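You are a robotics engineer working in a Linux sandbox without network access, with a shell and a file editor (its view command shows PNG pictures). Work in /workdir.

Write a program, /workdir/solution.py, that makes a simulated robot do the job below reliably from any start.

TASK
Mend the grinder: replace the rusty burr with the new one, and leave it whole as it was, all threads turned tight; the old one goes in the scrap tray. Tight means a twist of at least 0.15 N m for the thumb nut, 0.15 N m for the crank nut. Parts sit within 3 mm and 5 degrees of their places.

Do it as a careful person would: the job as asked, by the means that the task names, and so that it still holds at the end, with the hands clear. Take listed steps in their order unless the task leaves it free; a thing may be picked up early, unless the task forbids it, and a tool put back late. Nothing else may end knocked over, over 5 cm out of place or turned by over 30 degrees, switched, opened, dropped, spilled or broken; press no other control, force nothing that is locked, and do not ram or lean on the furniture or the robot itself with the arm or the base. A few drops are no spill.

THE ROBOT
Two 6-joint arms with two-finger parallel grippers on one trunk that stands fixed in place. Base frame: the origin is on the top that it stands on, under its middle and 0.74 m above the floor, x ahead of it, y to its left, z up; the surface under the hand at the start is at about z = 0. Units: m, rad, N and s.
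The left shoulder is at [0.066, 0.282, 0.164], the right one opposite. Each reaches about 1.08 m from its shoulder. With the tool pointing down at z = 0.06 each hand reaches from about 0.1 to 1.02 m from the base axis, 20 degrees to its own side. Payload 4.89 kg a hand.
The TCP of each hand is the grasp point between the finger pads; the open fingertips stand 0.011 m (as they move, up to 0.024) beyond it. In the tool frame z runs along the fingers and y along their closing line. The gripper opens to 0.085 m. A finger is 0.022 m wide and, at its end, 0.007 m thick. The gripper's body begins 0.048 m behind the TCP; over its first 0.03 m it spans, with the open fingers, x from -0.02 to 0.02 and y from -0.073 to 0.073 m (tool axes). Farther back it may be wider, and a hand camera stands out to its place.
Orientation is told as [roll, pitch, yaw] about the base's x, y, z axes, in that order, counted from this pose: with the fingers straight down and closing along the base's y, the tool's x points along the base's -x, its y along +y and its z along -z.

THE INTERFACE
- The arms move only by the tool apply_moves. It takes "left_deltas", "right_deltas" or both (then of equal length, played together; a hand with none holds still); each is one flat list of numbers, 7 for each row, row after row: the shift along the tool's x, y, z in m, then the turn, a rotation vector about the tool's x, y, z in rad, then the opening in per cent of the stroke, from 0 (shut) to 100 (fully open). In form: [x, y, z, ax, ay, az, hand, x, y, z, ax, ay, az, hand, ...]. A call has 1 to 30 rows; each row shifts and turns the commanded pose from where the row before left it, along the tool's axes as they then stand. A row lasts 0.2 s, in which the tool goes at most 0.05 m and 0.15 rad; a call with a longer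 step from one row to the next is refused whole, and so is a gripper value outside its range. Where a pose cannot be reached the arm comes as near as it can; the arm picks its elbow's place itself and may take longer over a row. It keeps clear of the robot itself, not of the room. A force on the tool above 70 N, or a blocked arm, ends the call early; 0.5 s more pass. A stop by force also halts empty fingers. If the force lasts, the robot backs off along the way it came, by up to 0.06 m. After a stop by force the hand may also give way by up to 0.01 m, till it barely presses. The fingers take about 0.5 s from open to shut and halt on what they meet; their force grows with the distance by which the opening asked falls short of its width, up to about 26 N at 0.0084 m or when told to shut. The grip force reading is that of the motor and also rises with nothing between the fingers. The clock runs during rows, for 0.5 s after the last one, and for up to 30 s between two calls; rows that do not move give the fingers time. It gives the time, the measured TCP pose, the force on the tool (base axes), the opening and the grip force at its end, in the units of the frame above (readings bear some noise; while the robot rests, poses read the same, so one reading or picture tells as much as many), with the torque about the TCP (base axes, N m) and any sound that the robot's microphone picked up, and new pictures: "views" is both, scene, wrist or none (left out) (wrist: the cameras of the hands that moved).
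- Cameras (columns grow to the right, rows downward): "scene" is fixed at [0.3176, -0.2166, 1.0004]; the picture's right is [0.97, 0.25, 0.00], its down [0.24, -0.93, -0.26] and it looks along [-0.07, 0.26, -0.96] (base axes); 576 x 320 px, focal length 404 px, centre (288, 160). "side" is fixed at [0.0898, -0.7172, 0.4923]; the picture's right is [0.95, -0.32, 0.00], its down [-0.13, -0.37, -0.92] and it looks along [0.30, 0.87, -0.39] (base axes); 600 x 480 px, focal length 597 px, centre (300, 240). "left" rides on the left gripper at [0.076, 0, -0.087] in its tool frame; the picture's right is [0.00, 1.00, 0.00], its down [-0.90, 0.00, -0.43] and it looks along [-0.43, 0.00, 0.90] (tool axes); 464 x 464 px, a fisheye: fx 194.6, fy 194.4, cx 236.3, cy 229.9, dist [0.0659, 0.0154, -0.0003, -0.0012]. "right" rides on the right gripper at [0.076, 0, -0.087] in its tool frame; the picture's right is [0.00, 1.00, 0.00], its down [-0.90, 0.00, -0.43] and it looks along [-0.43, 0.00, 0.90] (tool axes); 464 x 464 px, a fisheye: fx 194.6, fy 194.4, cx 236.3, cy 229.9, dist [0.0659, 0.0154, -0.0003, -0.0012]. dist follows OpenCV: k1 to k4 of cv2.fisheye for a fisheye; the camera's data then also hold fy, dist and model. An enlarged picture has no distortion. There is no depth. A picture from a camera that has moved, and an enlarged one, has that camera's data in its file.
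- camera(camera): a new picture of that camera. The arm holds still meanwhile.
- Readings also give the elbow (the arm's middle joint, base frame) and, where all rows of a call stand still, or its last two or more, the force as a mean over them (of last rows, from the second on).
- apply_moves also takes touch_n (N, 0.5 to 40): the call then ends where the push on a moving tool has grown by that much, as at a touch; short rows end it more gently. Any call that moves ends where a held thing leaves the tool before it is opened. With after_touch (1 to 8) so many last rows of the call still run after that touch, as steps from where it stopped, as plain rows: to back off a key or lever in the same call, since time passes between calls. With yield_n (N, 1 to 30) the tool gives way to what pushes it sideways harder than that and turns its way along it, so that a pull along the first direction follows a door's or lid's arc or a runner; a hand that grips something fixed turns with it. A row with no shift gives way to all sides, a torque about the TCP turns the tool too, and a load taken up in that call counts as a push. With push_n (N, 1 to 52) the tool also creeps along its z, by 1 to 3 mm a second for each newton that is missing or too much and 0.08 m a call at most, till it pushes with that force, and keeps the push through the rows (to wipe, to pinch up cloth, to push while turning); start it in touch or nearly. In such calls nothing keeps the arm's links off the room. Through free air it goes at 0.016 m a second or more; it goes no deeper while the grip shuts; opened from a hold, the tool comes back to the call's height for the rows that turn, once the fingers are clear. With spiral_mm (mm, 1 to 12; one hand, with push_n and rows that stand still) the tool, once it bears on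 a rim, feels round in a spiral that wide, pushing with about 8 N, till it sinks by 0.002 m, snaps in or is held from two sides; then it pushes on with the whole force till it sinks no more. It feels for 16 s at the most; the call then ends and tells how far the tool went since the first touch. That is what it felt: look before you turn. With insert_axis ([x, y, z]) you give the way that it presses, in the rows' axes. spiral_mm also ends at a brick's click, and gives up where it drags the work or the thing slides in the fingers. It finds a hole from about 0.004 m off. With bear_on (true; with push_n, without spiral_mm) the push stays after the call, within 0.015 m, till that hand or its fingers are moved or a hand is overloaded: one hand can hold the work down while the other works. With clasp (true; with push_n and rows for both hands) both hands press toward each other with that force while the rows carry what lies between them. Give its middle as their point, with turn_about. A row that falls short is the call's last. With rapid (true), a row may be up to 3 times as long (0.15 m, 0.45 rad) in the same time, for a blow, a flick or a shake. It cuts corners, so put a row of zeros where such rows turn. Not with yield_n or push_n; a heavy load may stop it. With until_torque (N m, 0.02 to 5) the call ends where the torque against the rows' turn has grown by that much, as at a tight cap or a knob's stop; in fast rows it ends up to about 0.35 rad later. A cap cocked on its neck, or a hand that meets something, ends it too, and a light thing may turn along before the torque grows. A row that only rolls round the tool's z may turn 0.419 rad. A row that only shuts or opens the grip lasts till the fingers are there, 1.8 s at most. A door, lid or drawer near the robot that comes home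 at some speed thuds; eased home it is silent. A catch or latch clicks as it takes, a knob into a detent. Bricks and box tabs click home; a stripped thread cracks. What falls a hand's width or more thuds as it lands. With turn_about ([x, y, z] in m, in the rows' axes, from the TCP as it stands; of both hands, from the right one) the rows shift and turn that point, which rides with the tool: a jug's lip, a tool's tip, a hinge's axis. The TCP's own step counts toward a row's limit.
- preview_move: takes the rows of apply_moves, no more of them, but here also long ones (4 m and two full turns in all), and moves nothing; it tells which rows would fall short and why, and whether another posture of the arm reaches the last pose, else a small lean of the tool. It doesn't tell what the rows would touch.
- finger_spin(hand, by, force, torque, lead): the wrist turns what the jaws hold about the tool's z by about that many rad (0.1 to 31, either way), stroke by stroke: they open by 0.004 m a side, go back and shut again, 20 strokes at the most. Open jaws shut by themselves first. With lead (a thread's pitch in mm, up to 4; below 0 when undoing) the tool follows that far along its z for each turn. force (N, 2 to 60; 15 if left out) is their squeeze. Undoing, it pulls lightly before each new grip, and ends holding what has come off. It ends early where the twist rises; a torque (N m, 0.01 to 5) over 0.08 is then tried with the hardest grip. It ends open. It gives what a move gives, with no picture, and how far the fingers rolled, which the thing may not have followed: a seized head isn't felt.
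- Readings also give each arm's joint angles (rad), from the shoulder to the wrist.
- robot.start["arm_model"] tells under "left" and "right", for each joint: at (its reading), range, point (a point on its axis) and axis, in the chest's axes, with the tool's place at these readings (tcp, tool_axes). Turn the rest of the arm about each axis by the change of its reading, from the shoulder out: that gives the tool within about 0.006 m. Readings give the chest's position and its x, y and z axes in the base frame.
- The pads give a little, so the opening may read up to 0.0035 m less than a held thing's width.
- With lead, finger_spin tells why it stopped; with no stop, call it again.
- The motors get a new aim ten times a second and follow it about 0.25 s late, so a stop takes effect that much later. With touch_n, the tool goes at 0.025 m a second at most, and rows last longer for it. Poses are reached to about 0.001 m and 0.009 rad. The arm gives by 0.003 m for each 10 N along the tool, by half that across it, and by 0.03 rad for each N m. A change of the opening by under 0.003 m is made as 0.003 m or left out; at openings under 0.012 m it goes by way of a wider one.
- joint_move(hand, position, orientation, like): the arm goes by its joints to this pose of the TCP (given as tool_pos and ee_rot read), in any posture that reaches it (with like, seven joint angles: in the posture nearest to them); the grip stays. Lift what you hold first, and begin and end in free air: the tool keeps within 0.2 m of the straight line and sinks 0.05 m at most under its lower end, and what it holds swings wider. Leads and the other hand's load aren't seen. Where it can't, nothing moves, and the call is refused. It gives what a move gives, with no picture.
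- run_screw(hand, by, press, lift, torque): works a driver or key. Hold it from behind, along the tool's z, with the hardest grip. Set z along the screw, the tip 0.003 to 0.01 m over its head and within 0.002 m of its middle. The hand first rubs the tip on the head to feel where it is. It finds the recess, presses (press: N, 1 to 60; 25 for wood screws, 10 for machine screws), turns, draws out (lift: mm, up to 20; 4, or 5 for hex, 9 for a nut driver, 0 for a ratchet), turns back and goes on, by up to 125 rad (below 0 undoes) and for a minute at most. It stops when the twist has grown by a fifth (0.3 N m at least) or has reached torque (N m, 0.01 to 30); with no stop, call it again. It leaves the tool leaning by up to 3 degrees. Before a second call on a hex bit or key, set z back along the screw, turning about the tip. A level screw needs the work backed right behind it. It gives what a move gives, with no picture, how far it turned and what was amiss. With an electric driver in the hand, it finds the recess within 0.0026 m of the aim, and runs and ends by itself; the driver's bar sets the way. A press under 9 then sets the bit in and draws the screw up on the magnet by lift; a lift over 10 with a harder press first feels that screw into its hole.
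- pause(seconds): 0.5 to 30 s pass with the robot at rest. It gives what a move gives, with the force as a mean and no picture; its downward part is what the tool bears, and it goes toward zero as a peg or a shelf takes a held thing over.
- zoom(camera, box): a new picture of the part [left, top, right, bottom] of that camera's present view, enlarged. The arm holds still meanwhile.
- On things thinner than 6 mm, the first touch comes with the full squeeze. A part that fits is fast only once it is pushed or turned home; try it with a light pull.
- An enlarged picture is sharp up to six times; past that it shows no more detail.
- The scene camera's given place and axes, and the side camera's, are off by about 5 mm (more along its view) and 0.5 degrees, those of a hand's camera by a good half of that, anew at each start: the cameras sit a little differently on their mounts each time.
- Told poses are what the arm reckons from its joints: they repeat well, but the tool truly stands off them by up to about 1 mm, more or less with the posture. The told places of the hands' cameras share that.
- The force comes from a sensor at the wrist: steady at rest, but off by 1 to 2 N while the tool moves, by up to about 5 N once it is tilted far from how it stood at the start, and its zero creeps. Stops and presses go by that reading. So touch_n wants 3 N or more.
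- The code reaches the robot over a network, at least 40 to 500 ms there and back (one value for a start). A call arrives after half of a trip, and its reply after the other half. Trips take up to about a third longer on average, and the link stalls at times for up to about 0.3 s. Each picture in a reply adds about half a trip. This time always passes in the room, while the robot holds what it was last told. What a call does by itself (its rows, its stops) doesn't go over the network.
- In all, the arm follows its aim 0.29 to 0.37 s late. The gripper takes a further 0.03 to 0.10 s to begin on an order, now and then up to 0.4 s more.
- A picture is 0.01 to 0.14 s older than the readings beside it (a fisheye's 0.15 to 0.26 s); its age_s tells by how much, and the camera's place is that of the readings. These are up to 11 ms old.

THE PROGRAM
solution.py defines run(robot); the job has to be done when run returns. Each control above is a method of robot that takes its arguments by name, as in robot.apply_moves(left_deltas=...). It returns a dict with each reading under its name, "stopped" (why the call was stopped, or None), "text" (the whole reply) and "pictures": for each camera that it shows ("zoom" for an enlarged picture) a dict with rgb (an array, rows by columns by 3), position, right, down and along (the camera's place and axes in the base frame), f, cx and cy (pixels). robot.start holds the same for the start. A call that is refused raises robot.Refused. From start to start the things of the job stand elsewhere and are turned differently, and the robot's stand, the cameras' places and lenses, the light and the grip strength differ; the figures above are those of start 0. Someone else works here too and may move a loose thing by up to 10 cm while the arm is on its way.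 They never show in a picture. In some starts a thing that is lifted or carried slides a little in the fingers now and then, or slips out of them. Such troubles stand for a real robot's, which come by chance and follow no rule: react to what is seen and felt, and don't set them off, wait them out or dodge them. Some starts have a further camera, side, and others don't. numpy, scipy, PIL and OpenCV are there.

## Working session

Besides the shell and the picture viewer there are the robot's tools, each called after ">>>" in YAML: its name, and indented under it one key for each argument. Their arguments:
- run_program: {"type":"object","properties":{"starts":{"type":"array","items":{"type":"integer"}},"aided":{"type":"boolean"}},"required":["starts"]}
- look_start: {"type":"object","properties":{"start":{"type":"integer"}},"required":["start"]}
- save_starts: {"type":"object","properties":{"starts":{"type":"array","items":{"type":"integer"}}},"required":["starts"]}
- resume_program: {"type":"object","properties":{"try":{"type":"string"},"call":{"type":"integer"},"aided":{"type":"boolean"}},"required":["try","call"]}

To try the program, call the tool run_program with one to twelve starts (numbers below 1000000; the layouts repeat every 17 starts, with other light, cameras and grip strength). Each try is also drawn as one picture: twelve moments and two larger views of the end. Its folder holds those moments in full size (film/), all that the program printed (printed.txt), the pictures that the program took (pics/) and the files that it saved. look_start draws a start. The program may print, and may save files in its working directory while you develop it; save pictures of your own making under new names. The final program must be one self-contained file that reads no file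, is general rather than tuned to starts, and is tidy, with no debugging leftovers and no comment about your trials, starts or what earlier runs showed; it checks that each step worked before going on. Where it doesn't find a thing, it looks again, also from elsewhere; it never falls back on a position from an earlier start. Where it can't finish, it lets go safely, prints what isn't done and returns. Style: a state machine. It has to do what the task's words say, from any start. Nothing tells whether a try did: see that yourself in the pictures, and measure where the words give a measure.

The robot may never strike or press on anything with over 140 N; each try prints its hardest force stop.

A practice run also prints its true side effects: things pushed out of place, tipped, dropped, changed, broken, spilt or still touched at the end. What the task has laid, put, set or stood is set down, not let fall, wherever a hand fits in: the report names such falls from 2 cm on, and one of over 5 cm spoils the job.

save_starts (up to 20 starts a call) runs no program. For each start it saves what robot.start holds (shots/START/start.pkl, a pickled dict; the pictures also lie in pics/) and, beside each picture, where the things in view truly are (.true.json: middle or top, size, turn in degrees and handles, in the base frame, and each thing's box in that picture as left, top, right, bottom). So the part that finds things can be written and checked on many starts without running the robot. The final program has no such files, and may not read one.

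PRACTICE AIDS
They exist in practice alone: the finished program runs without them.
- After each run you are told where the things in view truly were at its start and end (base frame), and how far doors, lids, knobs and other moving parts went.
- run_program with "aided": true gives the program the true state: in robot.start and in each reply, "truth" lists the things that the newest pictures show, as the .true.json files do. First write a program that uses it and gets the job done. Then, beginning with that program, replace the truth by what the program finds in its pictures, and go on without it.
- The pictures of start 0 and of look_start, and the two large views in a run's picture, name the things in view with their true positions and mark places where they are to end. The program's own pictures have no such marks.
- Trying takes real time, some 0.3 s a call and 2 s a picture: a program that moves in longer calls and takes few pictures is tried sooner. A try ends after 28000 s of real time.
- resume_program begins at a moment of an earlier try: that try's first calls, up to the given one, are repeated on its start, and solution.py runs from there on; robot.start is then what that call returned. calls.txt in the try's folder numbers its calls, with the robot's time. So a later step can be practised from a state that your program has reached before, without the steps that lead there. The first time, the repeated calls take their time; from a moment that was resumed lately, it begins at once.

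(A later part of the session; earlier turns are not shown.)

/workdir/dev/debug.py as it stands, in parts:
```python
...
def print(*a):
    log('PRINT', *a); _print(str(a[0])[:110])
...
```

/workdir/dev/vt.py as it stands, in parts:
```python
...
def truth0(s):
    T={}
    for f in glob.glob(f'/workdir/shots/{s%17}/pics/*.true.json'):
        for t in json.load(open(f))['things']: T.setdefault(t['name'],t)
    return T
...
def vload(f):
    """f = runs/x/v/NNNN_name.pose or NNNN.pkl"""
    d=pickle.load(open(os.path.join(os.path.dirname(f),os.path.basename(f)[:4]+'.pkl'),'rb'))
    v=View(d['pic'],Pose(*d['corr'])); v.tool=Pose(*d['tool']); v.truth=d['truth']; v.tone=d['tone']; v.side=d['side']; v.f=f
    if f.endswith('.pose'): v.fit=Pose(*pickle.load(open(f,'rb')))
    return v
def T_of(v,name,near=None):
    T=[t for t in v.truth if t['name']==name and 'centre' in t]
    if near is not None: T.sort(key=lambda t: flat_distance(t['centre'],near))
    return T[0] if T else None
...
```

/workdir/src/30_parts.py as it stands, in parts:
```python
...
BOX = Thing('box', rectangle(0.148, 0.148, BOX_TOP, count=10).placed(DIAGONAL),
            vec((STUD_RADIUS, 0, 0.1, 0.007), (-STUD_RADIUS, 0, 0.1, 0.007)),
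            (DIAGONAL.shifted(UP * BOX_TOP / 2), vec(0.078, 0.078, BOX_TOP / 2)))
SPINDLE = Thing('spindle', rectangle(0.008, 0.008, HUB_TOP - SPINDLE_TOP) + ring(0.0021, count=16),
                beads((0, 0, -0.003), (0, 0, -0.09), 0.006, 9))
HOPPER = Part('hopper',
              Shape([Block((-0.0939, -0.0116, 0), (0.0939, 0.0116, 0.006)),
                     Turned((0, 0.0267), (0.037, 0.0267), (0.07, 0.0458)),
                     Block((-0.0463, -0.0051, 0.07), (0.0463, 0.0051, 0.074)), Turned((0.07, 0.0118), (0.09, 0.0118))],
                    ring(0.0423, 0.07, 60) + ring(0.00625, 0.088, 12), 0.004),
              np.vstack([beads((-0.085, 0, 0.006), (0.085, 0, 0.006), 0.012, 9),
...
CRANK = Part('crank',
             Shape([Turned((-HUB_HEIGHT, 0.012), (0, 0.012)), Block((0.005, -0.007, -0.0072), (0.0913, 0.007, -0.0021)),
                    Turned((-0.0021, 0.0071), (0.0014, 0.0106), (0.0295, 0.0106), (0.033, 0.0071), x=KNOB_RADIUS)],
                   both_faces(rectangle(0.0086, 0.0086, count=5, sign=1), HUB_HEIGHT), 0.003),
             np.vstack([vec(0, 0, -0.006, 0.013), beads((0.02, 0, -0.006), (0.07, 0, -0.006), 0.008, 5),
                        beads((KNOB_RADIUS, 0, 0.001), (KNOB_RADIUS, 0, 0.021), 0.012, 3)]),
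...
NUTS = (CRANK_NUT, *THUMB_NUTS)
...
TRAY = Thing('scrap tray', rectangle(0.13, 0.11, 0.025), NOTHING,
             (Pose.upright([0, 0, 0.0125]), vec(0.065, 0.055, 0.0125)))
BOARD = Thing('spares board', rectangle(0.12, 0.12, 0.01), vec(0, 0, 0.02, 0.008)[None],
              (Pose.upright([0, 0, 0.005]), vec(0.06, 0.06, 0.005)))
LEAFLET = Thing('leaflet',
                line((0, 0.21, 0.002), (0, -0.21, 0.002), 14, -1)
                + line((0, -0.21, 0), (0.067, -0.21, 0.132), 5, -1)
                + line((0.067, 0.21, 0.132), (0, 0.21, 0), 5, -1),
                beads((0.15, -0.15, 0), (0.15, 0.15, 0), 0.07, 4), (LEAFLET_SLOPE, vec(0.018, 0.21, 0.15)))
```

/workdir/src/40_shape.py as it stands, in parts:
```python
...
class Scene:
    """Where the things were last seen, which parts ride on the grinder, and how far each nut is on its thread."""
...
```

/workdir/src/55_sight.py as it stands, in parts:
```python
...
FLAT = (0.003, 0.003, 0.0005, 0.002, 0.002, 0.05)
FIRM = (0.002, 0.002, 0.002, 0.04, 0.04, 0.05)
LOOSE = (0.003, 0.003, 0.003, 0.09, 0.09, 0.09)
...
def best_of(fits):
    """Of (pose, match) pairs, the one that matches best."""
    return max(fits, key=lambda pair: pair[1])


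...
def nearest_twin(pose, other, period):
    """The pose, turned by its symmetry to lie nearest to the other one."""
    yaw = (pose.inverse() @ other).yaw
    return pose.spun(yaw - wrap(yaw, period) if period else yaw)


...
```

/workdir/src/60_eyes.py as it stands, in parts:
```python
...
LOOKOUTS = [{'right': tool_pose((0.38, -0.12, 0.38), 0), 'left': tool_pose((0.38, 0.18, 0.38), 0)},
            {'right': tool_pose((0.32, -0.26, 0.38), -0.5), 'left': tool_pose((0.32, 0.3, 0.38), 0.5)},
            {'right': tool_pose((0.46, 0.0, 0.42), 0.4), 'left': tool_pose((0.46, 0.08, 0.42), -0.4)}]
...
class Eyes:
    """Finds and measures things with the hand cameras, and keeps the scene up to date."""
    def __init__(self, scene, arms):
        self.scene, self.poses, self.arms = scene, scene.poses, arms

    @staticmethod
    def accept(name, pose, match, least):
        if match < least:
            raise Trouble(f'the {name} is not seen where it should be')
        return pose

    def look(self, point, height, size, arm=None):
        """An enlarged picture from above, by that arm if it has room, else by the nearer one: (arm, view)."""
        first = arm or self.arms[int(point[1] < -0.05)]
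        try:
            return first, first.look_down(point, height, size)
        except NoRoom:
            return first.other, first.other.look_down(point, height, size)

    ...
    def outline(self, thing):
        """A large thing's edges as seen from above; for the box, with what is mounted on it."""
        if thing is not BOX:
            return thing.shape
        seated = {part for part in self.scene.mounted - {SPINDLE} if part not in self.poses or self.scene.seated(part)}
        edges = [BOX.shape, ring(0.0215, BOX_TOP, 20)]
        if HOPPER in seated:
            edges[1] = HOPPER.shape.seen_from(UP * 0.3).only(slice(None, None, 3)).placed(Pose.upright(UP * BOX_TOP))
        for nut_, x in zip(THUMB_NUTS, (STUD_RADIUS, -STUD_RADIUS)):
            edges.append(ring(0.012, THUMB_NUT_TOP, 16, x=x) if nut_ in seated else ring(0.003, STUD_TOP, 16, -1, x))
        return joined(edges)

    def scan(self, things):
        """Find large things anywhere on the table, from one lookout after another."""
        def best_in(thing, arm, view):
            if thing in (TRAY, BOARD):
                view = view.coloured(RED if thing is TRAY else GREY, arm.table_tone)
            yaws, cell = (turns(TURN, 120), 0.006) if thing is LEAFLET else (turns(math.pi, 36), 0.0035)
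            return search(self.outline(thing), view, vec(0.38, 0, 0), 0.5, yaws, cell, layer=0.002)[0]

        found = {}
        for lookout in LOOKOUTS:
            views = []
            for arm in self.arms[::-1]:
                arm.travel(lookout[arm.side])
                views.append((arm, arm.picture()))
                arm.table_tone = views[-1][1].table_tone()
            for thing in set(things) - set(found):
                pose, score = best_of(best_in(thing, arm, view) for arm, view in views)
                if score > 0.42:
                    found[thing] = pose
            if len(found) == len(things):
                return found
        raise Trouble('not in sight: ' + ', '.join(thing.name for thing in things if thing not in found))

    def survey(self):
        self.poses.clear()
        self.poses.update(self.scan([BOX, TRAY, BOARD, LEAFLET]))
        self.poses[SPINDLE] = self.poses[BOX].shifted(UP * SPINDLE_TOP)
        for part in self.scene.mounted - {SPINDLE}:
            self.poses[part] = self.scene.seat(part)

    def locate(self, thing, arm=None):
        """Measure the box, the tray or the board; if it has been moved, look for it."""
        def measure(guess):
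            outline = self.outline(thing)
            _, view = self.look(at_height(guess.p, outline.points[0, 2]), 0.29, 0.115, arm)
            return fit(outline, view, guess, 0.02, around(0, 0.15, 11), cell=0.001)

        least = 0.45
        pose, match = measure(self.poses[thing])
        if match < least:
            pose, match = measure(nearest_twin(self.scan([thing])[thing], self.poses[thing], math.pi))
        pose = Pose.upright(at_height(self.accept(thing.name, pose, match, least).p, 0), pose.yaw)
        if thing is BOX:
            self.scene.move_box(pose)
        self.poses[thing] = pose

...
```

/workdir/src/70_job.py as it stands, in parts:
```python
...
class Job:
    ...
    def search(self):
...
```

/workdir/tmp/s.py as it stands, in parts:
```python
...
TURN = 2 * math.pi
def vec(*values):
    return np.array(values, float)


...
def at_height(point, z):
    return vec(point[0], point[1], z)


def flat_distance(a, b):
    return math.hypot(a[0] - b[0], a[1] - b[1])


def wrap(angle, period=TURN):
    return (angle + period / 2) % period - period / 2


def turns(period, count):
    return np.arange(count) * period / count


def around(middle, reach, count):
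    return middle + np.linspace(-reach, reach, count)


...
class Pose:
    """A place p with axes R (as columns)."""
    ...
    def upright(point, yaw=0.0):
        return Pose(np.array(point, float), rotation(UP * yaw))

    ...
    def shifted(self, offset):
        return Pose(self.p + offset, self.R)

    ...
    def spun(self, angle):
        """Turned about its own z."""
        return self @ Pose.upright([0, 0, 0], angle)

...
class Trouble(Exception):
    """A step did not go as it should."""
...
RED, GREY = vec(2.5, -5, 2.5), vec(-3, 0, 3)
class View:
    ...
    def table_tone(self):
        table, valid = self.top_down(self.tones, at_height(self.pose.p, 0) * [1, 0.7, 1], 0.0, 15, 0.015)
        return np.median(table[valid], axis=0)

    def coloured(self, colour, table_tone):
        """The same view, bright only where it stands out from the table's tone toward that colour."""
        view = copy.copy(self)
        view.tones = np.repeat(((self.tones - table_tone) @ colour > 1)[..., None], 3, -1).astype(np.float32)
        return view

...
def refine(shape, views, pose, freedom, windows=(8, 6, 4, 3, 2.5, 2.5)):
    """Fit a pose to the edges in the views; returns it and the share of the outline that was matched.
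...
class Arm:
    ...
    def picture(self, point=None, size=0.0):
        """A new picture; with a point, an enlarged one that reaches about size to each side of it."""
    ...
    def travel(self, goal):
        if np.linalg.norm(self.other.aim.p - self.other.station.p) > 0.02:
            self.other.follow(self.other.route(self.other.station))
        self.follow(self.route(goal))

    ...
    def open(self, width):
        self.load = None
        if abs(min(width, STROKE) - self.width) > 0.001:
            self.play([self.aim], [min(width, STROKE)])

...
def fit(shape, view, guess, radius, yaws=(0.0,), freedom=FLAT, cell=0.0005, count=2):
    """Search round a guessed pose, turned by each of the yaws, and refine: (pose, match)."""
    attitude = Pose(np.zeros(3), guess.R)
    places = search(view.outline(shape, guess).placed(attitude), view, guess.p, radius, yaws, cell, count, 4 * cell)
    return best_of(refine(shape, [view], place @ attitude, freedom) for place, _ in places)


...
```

```bash
cd /workdir && sed -i 's/HOPPER.shape.seen_from(UP \* 0.3)/HOPPER.shape.seen_from(vec(0.001, 0, 0.3))/' src/60_eyes.py && cat > dev/t18.py <<'EOF'
exec(open('/workdir/dev/vt.py').read())
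import time
def eyes(mounted=None):
    sc=Scene()
    if mounted is not None: sc.mounted=set(mounted)
    return Eyes(sc,[])
seen=set()
for d in sorted(glob.glob('/workdir/runs/0[12]*'))[::-1]:
    s=int(d.split('start')[1])
    fs=sorted(glob.glob(d+'/v/*.pkl'))[:2]
    if s in seen or len(fs)<2: continue
    try: vs=[vload(f) for f in fs]
    except Exception as e: continue
    if vs[0].dist is None or vs[1].dist is None: continue
    seen.add(s); T=truth0(s)['grinder box']; e=eyes(); t=time.time(); out=[]
    for v in vs:
        o=e.outline(BOX)
        r=search(o,v,vec(.38,0,0),.5,turns(math.pi,36),.0035,count=4,layer=.002)
        r=[refine(o,[v],p,(.003,.003,.003,.01,.01,.05),(4,3,2.5,2)) for p,m in r]
        out.append(' '.join('%.2f(%.0f)'%(m,1000*flat_distance(p.p,T['centre'])) for p,m in r))
    print(s,' | '.join(out),'%.1fs'%(time.time()-t))
EOF
OMP_NUM_THREADS=1 python3 dev/t18.py; cat > dev/t19.py <<'EOF'
exec(open('/workdir/dev/vt.py').read())
FULL={SPINDLE,OLD_BURR,HOPPER,CRANK,*NUTS}
def ol(m):
    sc=Scene(); sc.mounted=set(m); return Eyes(sc,[]).outline(BOX)
O=[ol(FULL),ol({SPINDLE,HOPPER}),ol({SPINDLE})]
ims=[]
for d in ('020_start13','020_start16','020_start12'):
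  for f in sorted(glob.glob('/workdir/runs/%s/v/*_box.pose'%d))[1:]:
    v=vload(f); g=Pose.upright(at_height(v.fit.p,0)+vec(.006,-.004,0),v.fit.yaw+.05); T=T_of(v,'grinder box')
    r=[fit(o,v,g,.02,around(0,.15,11),cell=.001) for o in O]
    w=[fit(o,v,g.shifted(vec(.045,.03,0)),.02,around(0,.15,11),cell=.001)[1] for o in O]+[fit(o,v,g.spun(.6),.02,around(0,.15,11),cell=.001)[1] for o in O]
    print(d[-2:],f[-13:-9],' '.join('%.2f %s %.1f |'%(m,((p.p-T['centre'])[:2]*1000).round(1),math.degrees(wrap(p.yaw-math.radians(T['yaw']+45),math.pi))) for p,m in r),'false %.2f'%max(w))
EOF
OMP_NUM_THREADS=1 python3 dev/t19.py
```

```text
7 0.77(3) 0.56(273) 0.50(299) 0.47(82) | 0.76(3) 0.38(366) 0.42(355) 0.52(596) 1.8s
6 0.66(3) 0.47(229) 0.49(504) 0.51(471) | 0.71(2) 0.47(233) 0.39(59) 0.42(354) 1.7s
3 0.77(2) 0.43(378) 0.51(494) 0.44(410) | 0.67(4) 0.50(357) 0.52(685) 0.39(48) 1.7s
2 0.73(1) 0.45(215) 0.53(284) 0.45(75) | 0.70(3) 0.52(220) 0.65(530) 0.58(480) 1.7s
16 0.72(2) 0.41(543) 0.40(564) 0.47(220) | 0.80(1) 0.48(182) 0.50(368) 0.40(311) 1.7s
13 0.70(1) 0.40(52) 0.42(239) 0.42(444) | 0.61(3) 0.34(245) 0.39(234) 0.44(116) 1.7s
12 0.69(1) 0.53(354) 0.45(620) 0.49(370) | 0.72(3) 0.41(369) 0.42(462) 0.39(383) 1.7s
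10 0.78(2) 0.50(231) 0.51(296) 0.49(496) | 0.72(2) 0.42(228) 0.36(313) 0.51(612) 1.7s
5 0.70(4) 0.54(207) 0.47(578) 0.36(557) | 0.78(4) 0.43(474) 0.44(313) 0.47(387) 1.7s
4 0.62(5) 0.40(52) 0.42(364) 0.42(49) | 0.62(5) 0.54(679) 0.43(403) 0.37(435) 1.8s
14 0.69(5) 0.47(418) 0.46(49) 0.44(66) | 0.75(4) 0.45(45) 0.47(469) 0.55(667) 1.8s
1 0.57(2) 0.42(599) 0.42(335) 0.43(382) | 0.72(2) 0.49(610) 0.53(633) 0.54(575) 1.8s
26 0.48(402) 0.53(365) 0.55(52) 0.46(640) | 0.74(2) 0.61(719) 0.46(415) 0.53(727) 1.8s
19 0.71(4) 0.46(217) 0.57(396) 0.43(471) | 0.65(3) 0.48(218) 0.51(532) 0.48(275) 1.7s
8 0.71(1) 0.45(319) 0.51(587) 0.44(433) | 0.74(5) 0.42(578) 0.52(611) 0.53(560) 1.7s
15 0.76(3) 0.51(224) 0.47(334) 0.54(270) | 0.76(4) 0.45(304) 0.51(527) 0.45(227) 1.7s
11 0.69(6) 0.43(299) 0.43(392) 0.42(437) | 0.67(2) 0.46(433) 0.53(665) 0.39(430) 1.7s
9 0.39(675) 0.49(369) 0.43(450) 0.39(596) | 0.66(6) 0.44(396) 0.58(715) 0.40(398) 1.8s
13 0011 0.56 [-1.2 -1.3] -0.5 | 0.44 [-1.4 -1.7] -0.7 | 0.43 [-1.4 -1.6] -1.2 | false 0.35
13 0058 0.68 [-0.3 -0.8] -0.4 | 0.60 [-0.3 -0.8] -0.7 | 0.46 [-0.7 -0.5] -0.2 | false 0.41
13 0087 0.70 [-0.3 -0.6] -0.6 | 0.60 [-0.3 -0.7] -0.5 | 0.39 [-0.4 -0.2] 0.0 | false 0.39
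13 0182 0.72 [ 0.1 -0.3] -0.6 | 0.62 [-0.  -0.3] -0.6 | 0.54 [-0.2 -0.3] -0.5 | false 0.41
13 0290 0.71 [-1.  -0.9] -0.5 | 0.65 [-1.  -0.9] -0.6 | 0.65 [-1.5 -1.1] -0.6 | false 0.42
13 0399 0.64 [-0.5 -1.3] -0.6 | 0.64 [-0.6 -1.2] -0.8 | 0.68 [-1.5 -0.5] -0.5 | false 0.44
13 0434 0.38 [-0.9  0.8] -0.4 | 0.43 [-0.9  0.8] -0.4 | 0.76 [-0.7  0.8] -0.5 | false 0.32
13 0475 0.39 [-1.2 -0.4] -0.4 | 0.42 [-1.1 -0.2] -0.4 | 0.62 [-1.1 -0.2] -0.4 | false 0.32
13 0519 0.42 [-0.4 -0.4] -0.5 | 0.46 [-0.3 -0.3] -0.5 | 0.63 [-0.2 -0.2] -0.4 | false 0.30
13 0575 0.67 [0.2 0.4] -0.5 | 0.65 [0.2 0.4] -0.6 | 0.68 [-1.1  0. ] -0.4 | false 0.42
13 0785 0.66 [-0.   0.4] 0.4 | 0.61 [-0.   0.3] 0.3 | 0.61 [-1.1 -0.3] 0.6 | false 0.43
13 0980 0.69 [-0.6  1. ] 0.0 | 0.60 [-0.5  1.1] 0.0 | 0.55 [-2.4  0. ] -0.0 | false 0.43
13 1021 0.65 [0.1 0.6] 0.1 | 0.55 [0.2 0.6] 0.0 | 0.50 [-0.9  0. ] -0.1 | false 0.39
13 1155 0.63 [0.3 0.5] 0.2 | 0.54 [0.4 0.6] 0.1 | 0.47 [-0.1  0.7] -0.4 | false 0.42
16 0011 0.66 [0.2 0. ] 0.4 | 0.56 [ 0.1 -0. ] 0.5 | 0.53 [-0.5 -0.2] 0.7 | false 0.33
16 0058 0.82 [ 1.  -0.8] 0.1 | 0.64 [ 0.8 -0.8] 0.1 | 0.54 [ 1.2 -1.8] -0.4 | false 0.37
16 0087 0.76 [ 0.5 -1.2] 0.2 | 0.59 [ 0.4 -1.2] 0.4 | 0.50 [ 0.9 -1.8] 0.8 | false 0.39
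16 0183 0.83 [ 0.6 -1.1] -0.1 | 0.69 [ 0.6 -1.1] -0.0 | 0.50 [ 1.1 -1.4] 0.8 | false 0.40
16 0287 0.80 [0.7 0.3] 0.3 | 0.72 [0.9 0.3] 0.2 | 0.60 [1.2 0.3] 0.2 | false 0.36
16 0409 0.73 [0.4 0.4] 0.2 | 0.74 [0.4 0.3] 0.2 | 0.72 [0.2 0.2] 0.1 | false 0.39
16 0446 0.33 [ 0.5 -0. ] -0.1 | 0.41 [ 0.7 -0.3] 0.1 | 0.73 [ 0.7 -0.3] 0.1 | false 0.30
16 0482 0.34 [-0.1  0.3] 0.2 | 0.40 [0.1 0.2] 0.1 | 0.69 [0.3 0.2] 0.1 | false 0.29
16 0532 0.36 [ 0.4 -0.4] 0.0 | 0.44 [ 0.3 -0.6] 0.1 | 0.74 [ 0.4 -0.6] 0.1 | false 0.27
16 0593 0.68 [ 0.1 -0.4] -0.1 | 0.72 [ 0.1 -0.5] -0.0 | 0.76 [ 0.4 -0.8] 0.1 | false 0.42
16 0858 0.75 [0.5 0.5] -0.2 | 0.69 [0.5 0.5] -0.4 | 0.57 [ 0.2 -0.3] 0.1 | false 0.37
16 1136 0.82 [0.4 0.5] 0.1 | 0.66 [0.4 0.5] -0.0 | 0.56 [0.3 0.3] -0.4 | false 0.39
16 1176 0.78 [0.5 0.1] 0.2 | 0.61 [0.5 0.3] 0.1 | 0.51 [0.3 0.1] -0.2 | false 0.39
16 1302 0.76 [ 0.6 -0.2] 0.2 | 0.61 [ 0.5 -0. ] -0.0 | 0.61 [-0.2 -0.5] 0.5 | false 0.38
12 0011 0.51 [-2.1 -2.2] 0.2 | 0.42 [-2.2 -2.2] 0.2 | 0.37 [-2.5 -2.1] -0.3 | false 0.27
12 0059 0.71 [-0.  -0.1] 0.3 | 0.61 [-0.1 -0.2] 0.2 | 0.44 [ 0.1 -0.3] 0.3 | false 0.35
12 0086 0.70 [-0.1 -0.3] 0.3 | 0.60 [-0.1 -0.3] 0.2 | 0.45 [-0.  -0.5] 0.3 | false 0.35
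12 0181 0.74 [0.  0.7] 0.1 | 0.65 [0.  0.6] 0.2 | 0.53 [0.  0.9] -0.4 | false 0.37
12 0290 0.75 [-0.3  0.1] 0.3 | 0.69 [-0.1 -0. ] 0.3 | 0.58 [-0.2  0.1] 0.2 | false 0.38
12 0400 0.68 [0.  0.3] 0.1 | 0.74 [0.1 0.3] 0.2 | 0.69 [0.2 0.1] 0.2 | false 0.39
12 0440 0.35 [-0.5  0.2] 0.1 | 0.41 [-0.3 -0.1] 0.3 | 0.67 [-0.3  0.3] 0.1 | false 0.32
12 0480 0.38 [-0.1  0.1] 0.0 | 0.41 [ 0.2 -0.1] 0.1 | 0.70 [0.1 0.1] 0.1 | false 0.26
12 0536 0.39 [-0.4  0.2] 0.0 | 0.43 [-0.2  0.2] 0.1 | 0.72 [-0.3  0.2] 0.0 | false 0.28
```

```bash
cd /workdir && python3 - <<'EOF'
import re
f='src/60_eyes.py'; s=open(f).read()
a=s.index("    def scan(self, things):"); b=s.index("    def survey(self):")
s=s[:a]+'''    def best_in(self, thing, view, table_tone):
        """Where a large thing most likely is, in a view of the whole table: (pose, score)."""
        if thing in (TRAY, BOARD):
            view = view.coloured(RED if thing is TRAY else GREY, table_tone)
        outline = self.outline(thing)
        yaws, cell = (turns(TURN, 120), 0.006) if thing is LEAFLET else (turns(math.pi, 36), 0.0035)
        places = search(outline, view, vec(0.38, 0, 0), 0.5, yaws, cell, count=4, layer=0.002)
        if thing is BOX:
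            places = [(pose, (score + refine(outline, [view], pose, LEVEL, (4, 3, 2.5, 2))[1]) / 2.3)
                      for pose, score in places]
        return best_of(places)

    def scan(self, things):
        """Find large things anywhere on the table, each time from the next lookout."""
        found = {}
        for lookout in itertools.islice(self.lookouts, len(LOOKOUTS)):
            views = []
            for arm in self.arms[::-1]:
                arm.travel(lookout[arm.side])
                view = arm.picture()
                arm.table_tone = view.table_tone()
                views.append((view, arm.table_tone))
            for thing in set(things) - set(found):
                pose, score = best_of(self.best_in(thing, *pair) for pair in views)
                if score > 0.44:
                    found[thing] = pose
            if len(found) == len(things):
                return found
        raise Trouble('not in sight: ' + ', '.join(thing.name for thing in things if thing not in found))

'''+s[b:]
s=s.replace("""scene, scene.poses, arms

    @staticmethod""","""scene, scene.poses, arms
        self.lookouts = itertools.cycle(LOOKOUTS)

    @staticmethod""")
s=s.replace("return fit(outline, view, guess, 0.02, around(0, 0.15, 11), cell=0.001)","return fit(outline, view, guess, 0.02, around(0, 0.15, 11), LEVEL, cell=0.001)")
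s=s.replace("        least = 0.45\n","        least = 0.5\n")
open(f,'w').write(s)
f='src/55_sight.py'; s=open(f).read()
s=s.replace("FIRM = (0.002","LEVEL = (0.003, 0.003, 0.002, 0.005, 0.005, 0.05)\nFIRM = (0.002")
open(f,'w').write(s)
EOF
cat > dev/t20.py <<'EOF'
exec(open('/workdir/dev/vt.py').read())
e=Eyes(Scene(),[]); seen=set()
for d in sorted(glob.glob('/workdir/runs/0[12]*'))[::-1]:
    s=int(d.split('start')[1])
    fs=sorted(glob.glob(d+'/v/*.pkl'))[:2]
    if s in seen or len(fs)<2: continue
    try: vs=[vload(f) for f in fs]
    except Exception as x: continue
    if vs[0].dist is None or vs[1].dist is None: continue
    seen.add(s); T=truth0(s); out=[]
    for th,n in ((BOX,'grinder box'),(TRAY,'scrap tray'),(BOARD,'spares board'),(LEAFLET,'grinder leaflet')):
        p,m=best_of(e.best_in(th,v,v.table_tone()) for v in vs)
        out.append('%.2f(%.0f)'%(m,1000*flat_distance(p.p,T[n]['centre']) if n in T and 'centre' in T[n] else -1))
    b=sorted(glob.glob(d+'/v/*_board.pose'))+sorted(glob.glob(d+'/v/*_box.pose'))[1:2]
    for f in b:
        v=vload(f)
        if v.dist is not None: continue
        th=BOX if 'box' in f else BOARD
        p,m=fit(e.outline(th),v,Pose.upright(at_height(v.fit.p,0)+.005,v.fit.yaw),.02,around(0,.15,11),LEVEL,cell=.001); out.append('%s %.2f %s'%(th.name[-5:],m,((p.p-at_height(v.fit.p,0))*1000).round(1)))
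    print(s,*out)
EOF
OMP_NUM_THREADS=1 python3 dev/t20.py; sed -n 120,230p runs/020_start13/log.txt | grep -v stroke | cut -c1-140
```

```text
7 0.58(3) 0.85(0) 0.86(-1) 0.79(100) board 1.00 [-0.  -0.2  1.2] box 0.68 [0.7 0.2 3.6]
6 0.53(2) 0.87(-1) 0.88(-1) 0.77(98) board 1.00 [-0.  -0.2  1.1] box 0.64 [ 0.4 -0.5 -1.5]
3 0.56(4) 0.86(-1) 0.82(-1) 0.78(-1) board 0.94 [-0.1 -0.1  1. ] box 0.77 [1.3 0.5 5.3]
2 0.52(5) 0.88(-1) 0.79(8) 0.78(94) board 0.55 [-0.5 -1.1  3.4] box 0.59 [0.  2.4 4.3]
16 0.60(4) 0.85(2) 0.86(1) 0.79(96) board 1.00 [-0.  -0.2  0.8] board 1.00 [0.2 0.  0.9] box 0.77 [0.4 0.3 2.7]
13 0.51(0) 0.83(10) 0.84(-1) 0.77(100) board 0.50 [ 0.3 -0.5  2.1] board 0.62 [0.4 0.2 1.9] box 0.49 [0.2 2.6 4.5]
12 0.55(4) 0.89(-1) 0.84(6) 0.75(95) board 1.00 [-0.1 -0.1  1.5] board 0.96 [0.2 0.  1.2] box 0.67 [ 0.4 -0.2  3.2]
10 0.56(3) 0.86(-1) 0.88(-1) 0.74(97) board 0.59 [-0.3 -0.2  1.1] board 0.54 [ 7.  12.2  5.2] box 0.75 [-0.  -0.  -0.7]
5 0.60(5) 0.86(-1) 0.84(-1) 0.81(-1) board 0.69 [ 0.2 -0.4  1.2] board 0.61 [0.4 0.2 1.3] box 0.79 [ 0.   0.1 -0. ]
4 0.51(5) 0.84(-1) 0.79(-1) 0.76(94) board 0.52 [-0.4 -0.2  1.5] box 0.55 [ 0.3 -0.4 -1.2]
14 0.56(5) 0.85(1) 0.81(-1) 0.76(98) board 0.94 [-0.  -0.2  0.9] box 0.79 [-0.1  0.2  2. ]
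1 0.54(1) 0.85(-1) 0.89(-1) 0.76(97) board 0.89 [ 0.2 -0.3  1.8] box 0.79 [0.3 0.3 1.7]
26 0.56(2) 0.88(-1) 0.80(-1) 0.75(98) board 0.97 [-0.2 -0.1  1.1] box 0.75 [0.2 0.4 2.9]
19 0.52(5) 0.88(-1) 0.78(4) 0.77(94) board 0.50 [-0.3 -0.6  1.9] box 0.51 [0.3 2.9 2.7]
8 0.56(6) 0.88(5) 0.81(-1) 0.77(97) board 0.52 [-0.5 -1.2  3. ] box 0.70 [-0.   0.1 -1.9]
15 0.58(4) 0.87(3) 0.87(-1) 0.80(94) board 0.52 [17.2 -3.   4.5] box 0.79 [-0.6 -0.1 -0.1]
11 0.54(6) 0.87(5) 0.86(-1) 0.75(98) board 1.00 [-0.1 -0.2  1.1] box 0.76 [0.2 0.3 1.6]
9 0.50(6) 0.88(-1) 0.79(-1) 0.75(98) board 0.93 [-0.2 -0.1  1.3] box 0.70 [-0.8 -0.1  4.1]
[750 1295s]    STOP/SOUND stopped in row 5 (left hand): the torque grew by the amount asked; the []
[752 1297s]    truth [('grinder box', -151.0), ('grinder spindle', -52.0), ('thumb nut', 136.0), ('thumb nut', -65.0), ('crank nut', -63.0)]
[756 1302s]    STOP/SOUND stopped in row 3 (left hand): the torque grew by the amount asked; the []
[758 1303s]    truth [('grinder box', -151.0), ('grinder spindle', -52.0), ('thumb nut', 130.0), ('thumb nut', -65.0), ('crank nut', -63.0)]
[762 1309s]    STOP/SOUND stopped in row 3 (left hand): the torque grew by the amount asked; the []
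[764 1310s]    truth [('grinder box', -151.0), ('grinder spindle', -52.0), ('thumb nut', 121.0), ('thumb nut', -65.0), ('crank nut', -63.0)]
[766 1314s] ===== 11 fit_thumb_nut second thumb nut
[770 1321s] second thumb nut m=0.89 [250.6 -74.1  13.9] yaw -141.3 tilt 0.0  | T [0.251, -0.075, 0.007] -65.0 0
[785 1341s] box m=0.69 [371.9  21.4  -0.4] yaw 74.4 tilt 0.0  | T [0.372, 0.021, 0.053] -151.0 0
[788 1346s] stud m=0.59 [349.  -57.9 106.1] yaw -0.0 tilt 0.0 d=[-0.9 -0.4 -1.6] 
[792 1355s] held second thumb nut m=0.83 [349.6 -58.6 144.8] yaw 14.2 tilt 0.4 d=[-0.1 -0.4 -0. ] | T [0.35, -0.058, 0.138] 90.0 0
[800 1366s]    STOP/SOUND stopped in row 7 (left hand): the force on the tool changed by as much []
[801 1367s] insert second thumb nut [0. 0. 0.] -0.0 [-1.   0.2  0.9] [-0.04, -0.12, 0.02]
[961 1612s]    STOP/SOUND stopped in row 4 (left hand): the torque grew by the amount asked; the []
[963 1614s]    truth [('grinder box', -151.0), ('grinder spindle', -52.0), ('thumb nut', 121.0), ('thumb nut', 84.0), ('crank nut', -63.0)]
[967 1620s]    STOP/SOUND stopped in row 6 (left hand): the torque grew by the amount asked; the []
[969 1621s]    truth [('grinder box', -151.0), ('grinder spindle', -52.0), ('thumb nut', 121.0), ('thumb nut', 75.0), ('crank nut', -63.0)]
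[973 1626s]    STOP/SOUND stopped in row 3 (left hand): the torque grew by the amount asked; the []
[975 1628s]    truth [('grinder box', -151.0), ('grinder spindle', -52.0), ('thumb nut', 121.0), ('thumb nut', 72.0), ('crank nut', -63.0)]
[977 1632s] ===== 12 fit_crank
[980 1635s] box m=0.74 [371.4  22.   -0.4] yaw 74.0 tilt 0.0  | T [0.372, 0.021, 0.053] -151.0 0
[983 1639s] spindle m=0.84 [371.2  21.4 209. ] yaw -51.5 tilt 0.0  | T [0.372, 0.022, 0.137] -52.0 0
[987 1649s] crank m=0.79 [523.2  99.8  10.9] yaw -77.7 tilt 1.6  | T [0.533, 0.059, 0.02] -78.0 3
[1007 1674s] held crank m=0.73 [370.   21.  243.7] yaw -52.0 tilt 2.6 d=[ 0.1  0.  -0.6] | T [0.397, -0.012, 0.254] -52.0 2
[1015 1687s]    STOP/SOUND stopped in row 15 (left hand): the force on the tool changed by as muc []
[1016 1688s] insert crank [0. 0. 0.] -0.0013 [0.8 0.3 0.8] [-0.03, 0.03, -0.01]
[1018 1691s] ===== 13 fit_crank_nut
[1021 1694s] box m=0.71 [372.1  21.7  -0.4] yaw 74.0 tilt 0.0  | T [0.372, 0.021, 0.053] -151.0 0
[1021 1694s] crank m=0.85 [371.7  21.2 195.8] yaw -51.9 tilt 0.0  | T [0.4, -0.013, 0.203] -52.0 7
[1030 1713s] crank nut m=0.93 [250.2 124.8  13.5] yaw -51.8 tilt 0.0  | T [0.251, 0.125, 0.007] -63.0 0
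[1050 1740s] tip m=0.59 [372.   20.9 209.1] yaw -0.0 tilt 0.0 d=[ 0.1 -0.1  0.1] | T [0.372, 0.021, 0.137] -52.0 0
[1053 1745s] held crank nut m=0.93 [371.5  21.9 248.8] yaw 93.6 tilt 0.4 d=[-0.2  0.4 -0. ] | T [0.372, 0.022, 0.243] 82.0 0
[1061 1755s]    STOP/SOUND stopped in row 7 (left hand): the force on the tool changed by as much []
[1062 1756s] insert crank nut [0. 0. 0.] 0.0029 [-0.7 -0.1  0.1] [0.0, -0.1, 0.0]
[1072 1768s] insert crank nut [0.001 0.    0.   ] -0.0008 [-2.5 -0.5  3.5] [-0.03, 0.18, 0.01]
[1120 1868s]    STOP/SOUND stopped in row 4 (left hand): the torque grew by the amount asked; the []
[1122 1869s]    truth [('grinder box', -151.0), ('grinder spindle', -56.0), ('thumb nut', 121.0), ('thumb nut', 72.0), ('crank nut', 78.0)]
[1126 1879s]    STOP/SOUND stopped in row 13 (left hand): the torque grew by the amount asked; th []
[1128 1880s]    truth [('grinder box', -151.0), ('grinder spindle', -58.0), ('thumb nut', 121.0), ('thumb nut', 72.0), ('crank nut', 23.0)]
[1132 1886s]    STOP/SOUND stopped in row 3 (left hand): the torque grew by the amount asked; the []
[1134 1887s]    truth [('grinder box', -151.0), ('grinder spindle', -57.0), ('thumb nut', 121.0), ('thumb nut', 72.0), ('crank nut', 20.0)]
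[1138 1893s] ===== 14 finish
[1143 1905s] crank nut m=0.70 [372.1  21.  211.2] yaw 0.0 tilt 0.0  | T [0.373, 0.021, 0.205] 19.0 1
[1155 1923s] box m=0.72 [372.4  21.6  -0.4] yaw 74.1 tilt 0.0  | T [0.372, 0.021, 0.053] -151.0 0
[1155 1923s] crank m=0.69 [372.   21.1 195.9] yaw 164.2 tilt 0.0  | T [0.331, 0.033, 0.207] 164.0 0
```

```bash
cd /workdir && python3 - <<'EOF'
f='src/60_eyes.py'; s=open(f).read()
s=s.replace('''    def best_in(self, thing, view, table_tone):
        """Where a large thing most likely is, in a view of the whole table: (pose, score)."""
        if thing in (TRAY, BOARD):
            view = view.coloured(RED if thing is TRAY else GREY, table_tone)
        outline = self.outline(thing)
''','''    @staticmethod
    def showing(thing, view, arm):
        """The tray and the board show best by their colour."""
        return view.coloured(RED if thing is TRAY else GREY, arm.table_tone) if thing in (TRAY, BOARD) else view

    def best_in(self, thing, view):
        """Where a large thing most likely is, in a view of the whole table: (pose, score)."""
        outline = self.outline(thing)
''')
s=s.replace('''                view = arm.picture()
                arm.table_tone = view.table_tone()
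                views.append((view, arm.table_tone))
''','''                views.append((arm.picture(), arm))
                arm.table_tone = views[-1][0].table_tone()
''')
s=s.replace("best_of(self.best_in(thing, *pair) for pair in views)","best_of(self.best_in(thing, self.showing(thing, view, arm)) for view, arm in views)")
a=s.index("        def measure(guess):"); b=s.index("        if thing is BOX:\n            self.scene.move_box")
s=s[:a]+'''        def measure(guess):
            outline = self.outline(thing)
            looker, view = self.look(at_height(guess.p, outline.points[0, 2]), 0.29, 0.115, arm)
            return fit(outline, self.showing(thing, view, looker), guess, 0.02, around(0, 0.15, 11), cell=0.001)

        fits = [measure(self.poses[thing])]
        if fits[0][1] < 0.48:
            fits.append(measure(nearest_twin(self.scan([thing])[thing], self.poses[thing], math.pi)))
        pose = self.accept(thing.name, *best_of(fits), 0.33)
        pose = Pose.upright(at_height(pose.p, 0), pose.yaw)
'''+s[b:]
s=s.replace("refine(outline, [view], pose, LEVEL, (4, 3, 2.5, 2))","refine(outline, [view], pose, FIRM, (4, 3, 2.5, 2))")
open(f,'w').write(s)
f='src/55_sight.py'; s=open(f).read()
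s=s.replace("LEVEL = (0.003, 0.003, 0.002, 0.005, 0.005, 0.05)\n","")
open(f,'w').write(s)
f='dev/t20.py'; s=open(f).read()
s=s.replace("e.best_in(th,v,v.table_tone())","e.best_in(th,e.showing(th,v,type('A',(),dict(table_tone=v.table_tone()))))").replace("fit(e.outline(th),v,","fit(e.outline(th),e.showing(th,v,type('A',(),dict(table_tone=v.tone))),").replace("11),LEVEL,","11),")
open(f,'w').write(s)
EOF
OMP_NUM_THREADS=1 python3 dev/t20.py
```

```text
7 0.58(3) 0.85(0) 0.86(-1) 0.79(100) board 0.50 [ 0.3 -1.1  4.8] box 0.67 [ 0.9 -0.1  4.5]
6 0.52(2) 0.87(-1) 0.88(-1) 0.77(98) board 0.50 [ 0.4 -0.9  4.9] box 0.55 [ 1.1 -2.7  5. ]
3 0.57(4) 0.86(-1) 0.82(-1) 0.78(-1) board 0.53 [-1.1  0.6  4.9] box 0.78 [1.3 0.  5.1]
2 0.52(3) 0.88(-1) 0.79(8) 0.78(94) board 0.50 [-0.6 -1.4  5. ] box 0.55 [0.2 2.5 4.9]
16 0.61(4) 0.85(2) 0.86(1) 0.79(96) board 0.50 [ 0.8 -1.   5. ] board 0.50 [ 1.  -0.9  4.9] box 0.63 [ 0.7 -0.4  4.5]
13 0.51(0) 0.83(10) 0.84(-1) 0.77(100) board 0.50 [ 0.4 -0.9  4.9] board 0.47 [0.7 0.5 4.9] box 0.47 [0.4 2.4 4.9]
12 0.55(4) 0.89(-1) 0.84(6) 0.75(95) board 0.66 [-0.6 -0.6  4.8] board 0.50 [ 1.  -0.4  4.9] box 0.66 [ 0.4 -0.2  4.4]
10 0.55(3) 0.86(-1) 0.88(-1) 0.74(97) board 0.50 [-1.4 -0.5  5. ] board 0.50 [1.3 0.5 5. ] box 0.49 [-1.   1.1  4.8]
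5 0.59(5) 0.86(-1) 0.84(-1) 0.81(-1) board 0.47 [ 1.3 -1.1  5. ] board 0.50 [1.1 1.3 5. ] box 0.53 [1.4 0.  4.9]
4 0.49(5) 0.84(-1) 0.79(-1) 0.76(94) board 0.50 [-1.3 -0.6  5. ] box 0.49 [ 1.5 -1.4  4.8]
14 0.55(5) 0.85(1) 0.81(-1) 0.76(98) board 0.53 [ 0.8 -1.4  5. ] box 0.57 [ 0.2 -0.1  4.4]
1 0.54(1) 0.85(-1) 0.89(-1) 0.76(97) board 0.53 [ 0.6 -1.   4.9] box 0.56 [0.1 0.5 4.6]
26 0.56(2) 0.88(-1) 0.80(-1) 0.75(98) board 0.50 [-0.7 -1.   4.9] box 0.66 [ 0.7 -0.   4.6]
19 0.52(5) 0.88(-1) 0.78(4) 0.77(94) board 0.50 [-0.5 -1.2  4.9] box 0.49 [0.2 3.7 5. ]
8 0.56(6) 0.88(5) 0.81(-1) 0.77(97) board 0.50 [-0.8 -1.7  5. ] box 0.57 [1.9 0.9 4.8]
15 0.59(4) 0.87(3) 0.87(-1) 0.80(94) board 0.53 [ 0.8 -1.1  5. ] box 0.54 [-1.3  0.9  4.9]
11 0.55(6) 0.87(5) 0.86(-1) 0.75(98) board 0.50 [-0.6 -0.8  4.8] box 0.56 [0.2 0.7 4.4]
9 0.50(6) 0.88(-1) 0.79(-1) 0.75(98) board 0.47 [-0.7 -0.8  4.9] box 0.71 [-0.5 -0.2  4.8]
```

```bash
cd /workdir && sed -i 's/at_height(v.fit.p,0)+.005/at_height(v.fit.p,0)+vec(.005,.005,0)/; s/^    for th,n in ((BOX.*/    for th,n in ():/' dev/t20.py && OMP_NUM_THREADS=1 python3 dev/t20.py; grep -n "board\|BOARD\|TRAY" src_v2/*.py | head -30
```

```text
7 board 1.00 [-0.  -0.   0.2] box 0.52 [0.2 0.3 0.5]
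6 board 1.00 [-0.1  0.1  0.2] box 0.60 [ 0.1  0.  -0.3]
3 board 0.91 [-0.1  0.1  0.1] box 0.45 [0.1 0.  0.3]
2 board 0.91 [ 0.   0.1 -0. ] box 0.59 [ 0.  -0.1 -0.6]
16 board 1.00 [-0.1  0.   0.1] board 1.00 [-0.1  0.1  0. ] box 0.67 [0.  0.  0.6]
13 board 0.94 [-0.1  0.1  0.1] board 0.94 [-0.3  0.1  0.1] box 0.47 [ 0.2 -0.2 -0.4]
12 board 0.78 [0.1 0.3 0.2] board 1.00 [ 0.  -0.   0.1] box 0.54 [0.2 0.  0.6]
10 board 1.00 [-0.  0. -0.] board 1.00 [-0.1  0.  -0. ] box 0.71 [ 0.  -0.1 -0.4]
5 board 0.94 [ 0.1  0.1 -0.1] board 0.94 [-0.   0.  -0.1] box 0.78 [ 0.   0.  -0.2]
4 board 0.91 [-0.  -0.   0.1] box 0.44 [ 0.   0.3 -0.3]
14 board 0.91 [ 0. -0.  0.] box 0.76 [0.  0.  0.5]
1 board 0.94 [-0.1 -0.   0.1] box 0.73 [0.  0.  0.3]
26 board 0.97 [-0.1  0.1  0.2] box 0.65 [0.1 0.1 0.7]
19 board 0.91 [0.  0.1 0.1] box 0.49 [ 0.1  1.4 -0.2]
8 board 0.94 [ 0.   0.1 -0.2] box 0.63 [ 0.1  0.1 -0.4]
15 board 0.97 [-0.1  0.3 -0.1] box 0.77 [-0.  -0.  -0.3]
11 board 0.97 [0.  0.  0.2] box 0.73 [0.1 0.  0.4]
9 board 0.97 [0.1 0.  0.2] box 0.48 [-1.1 -0.   0.6]
src_v2/30_parts.py:8:KNOB_RADIUS, TRAY_FLOOR = 0.085, 0.004
src_v2/30_parts.py:65:TRAY = Thing('scrap tray', rectangle(0.13, 0.11, 0.025), NOTHING,
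src_v2/30_parts.py:67:BOARD = Thing('spares board', rectangle(0.12, 0.12, 0.01), vec(0, 0, 0.02, 0.008)[None],
src_v2/60_job.py:68:        view = view.coloured(RED if thing is TRAY else GREY, arm.table_tone)
src_v2/60_job.py:140:        for thing in (BOX, TRAY, BOARD, LEAFLET):
src_v2/60_job.py:143:            self.note(thing.name, views[thing is TRAY], thing.outline, found[thing], score)
src_v2/60_job.py:180:        board = self.poses[BOARD]
src_v2/60_job.py:181:        view = arm.look_down(board.p, 0.28, 0.12)
src_v2/60_job.py:182:        board, match = fit(BOARD.outline, view, board.p, 0.02, around(board.yaw, 0.1, 5), cell=0.002)
src_v2/60_job.py:183:        self.note('board', view, BOARD.outline, board, match)
src_v2/60_job.py:184:        self.poses[BOARD] = board
src_v2/60_job.py:185:        score, pose = search(NEW_BURR.outline, view, at_height(board.p, 0.037), 0.11, turns(math.pi / 2, 6), 0.001)[0]
src_v2/60_job.py:190:        """The burr may lean on the board's edge: two close views give its place and its lean."""
src_v2/60_job.py:477:        tray = self.poses[TRAY]
src_v2/60_job.py:478:        options = [Pose.upright(at_height(tray.p, TRAY_FLOOR + BURR_HEIGHT), yaw) for yaw in turns(TURN, 16)]
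src_v2/60_job.py:480:        self.set_down(arm, choose(options, lambda pose: arm.room([arm.carrying_to(pose)], 0.05, [TRAY]), 'way to the tray'))
```

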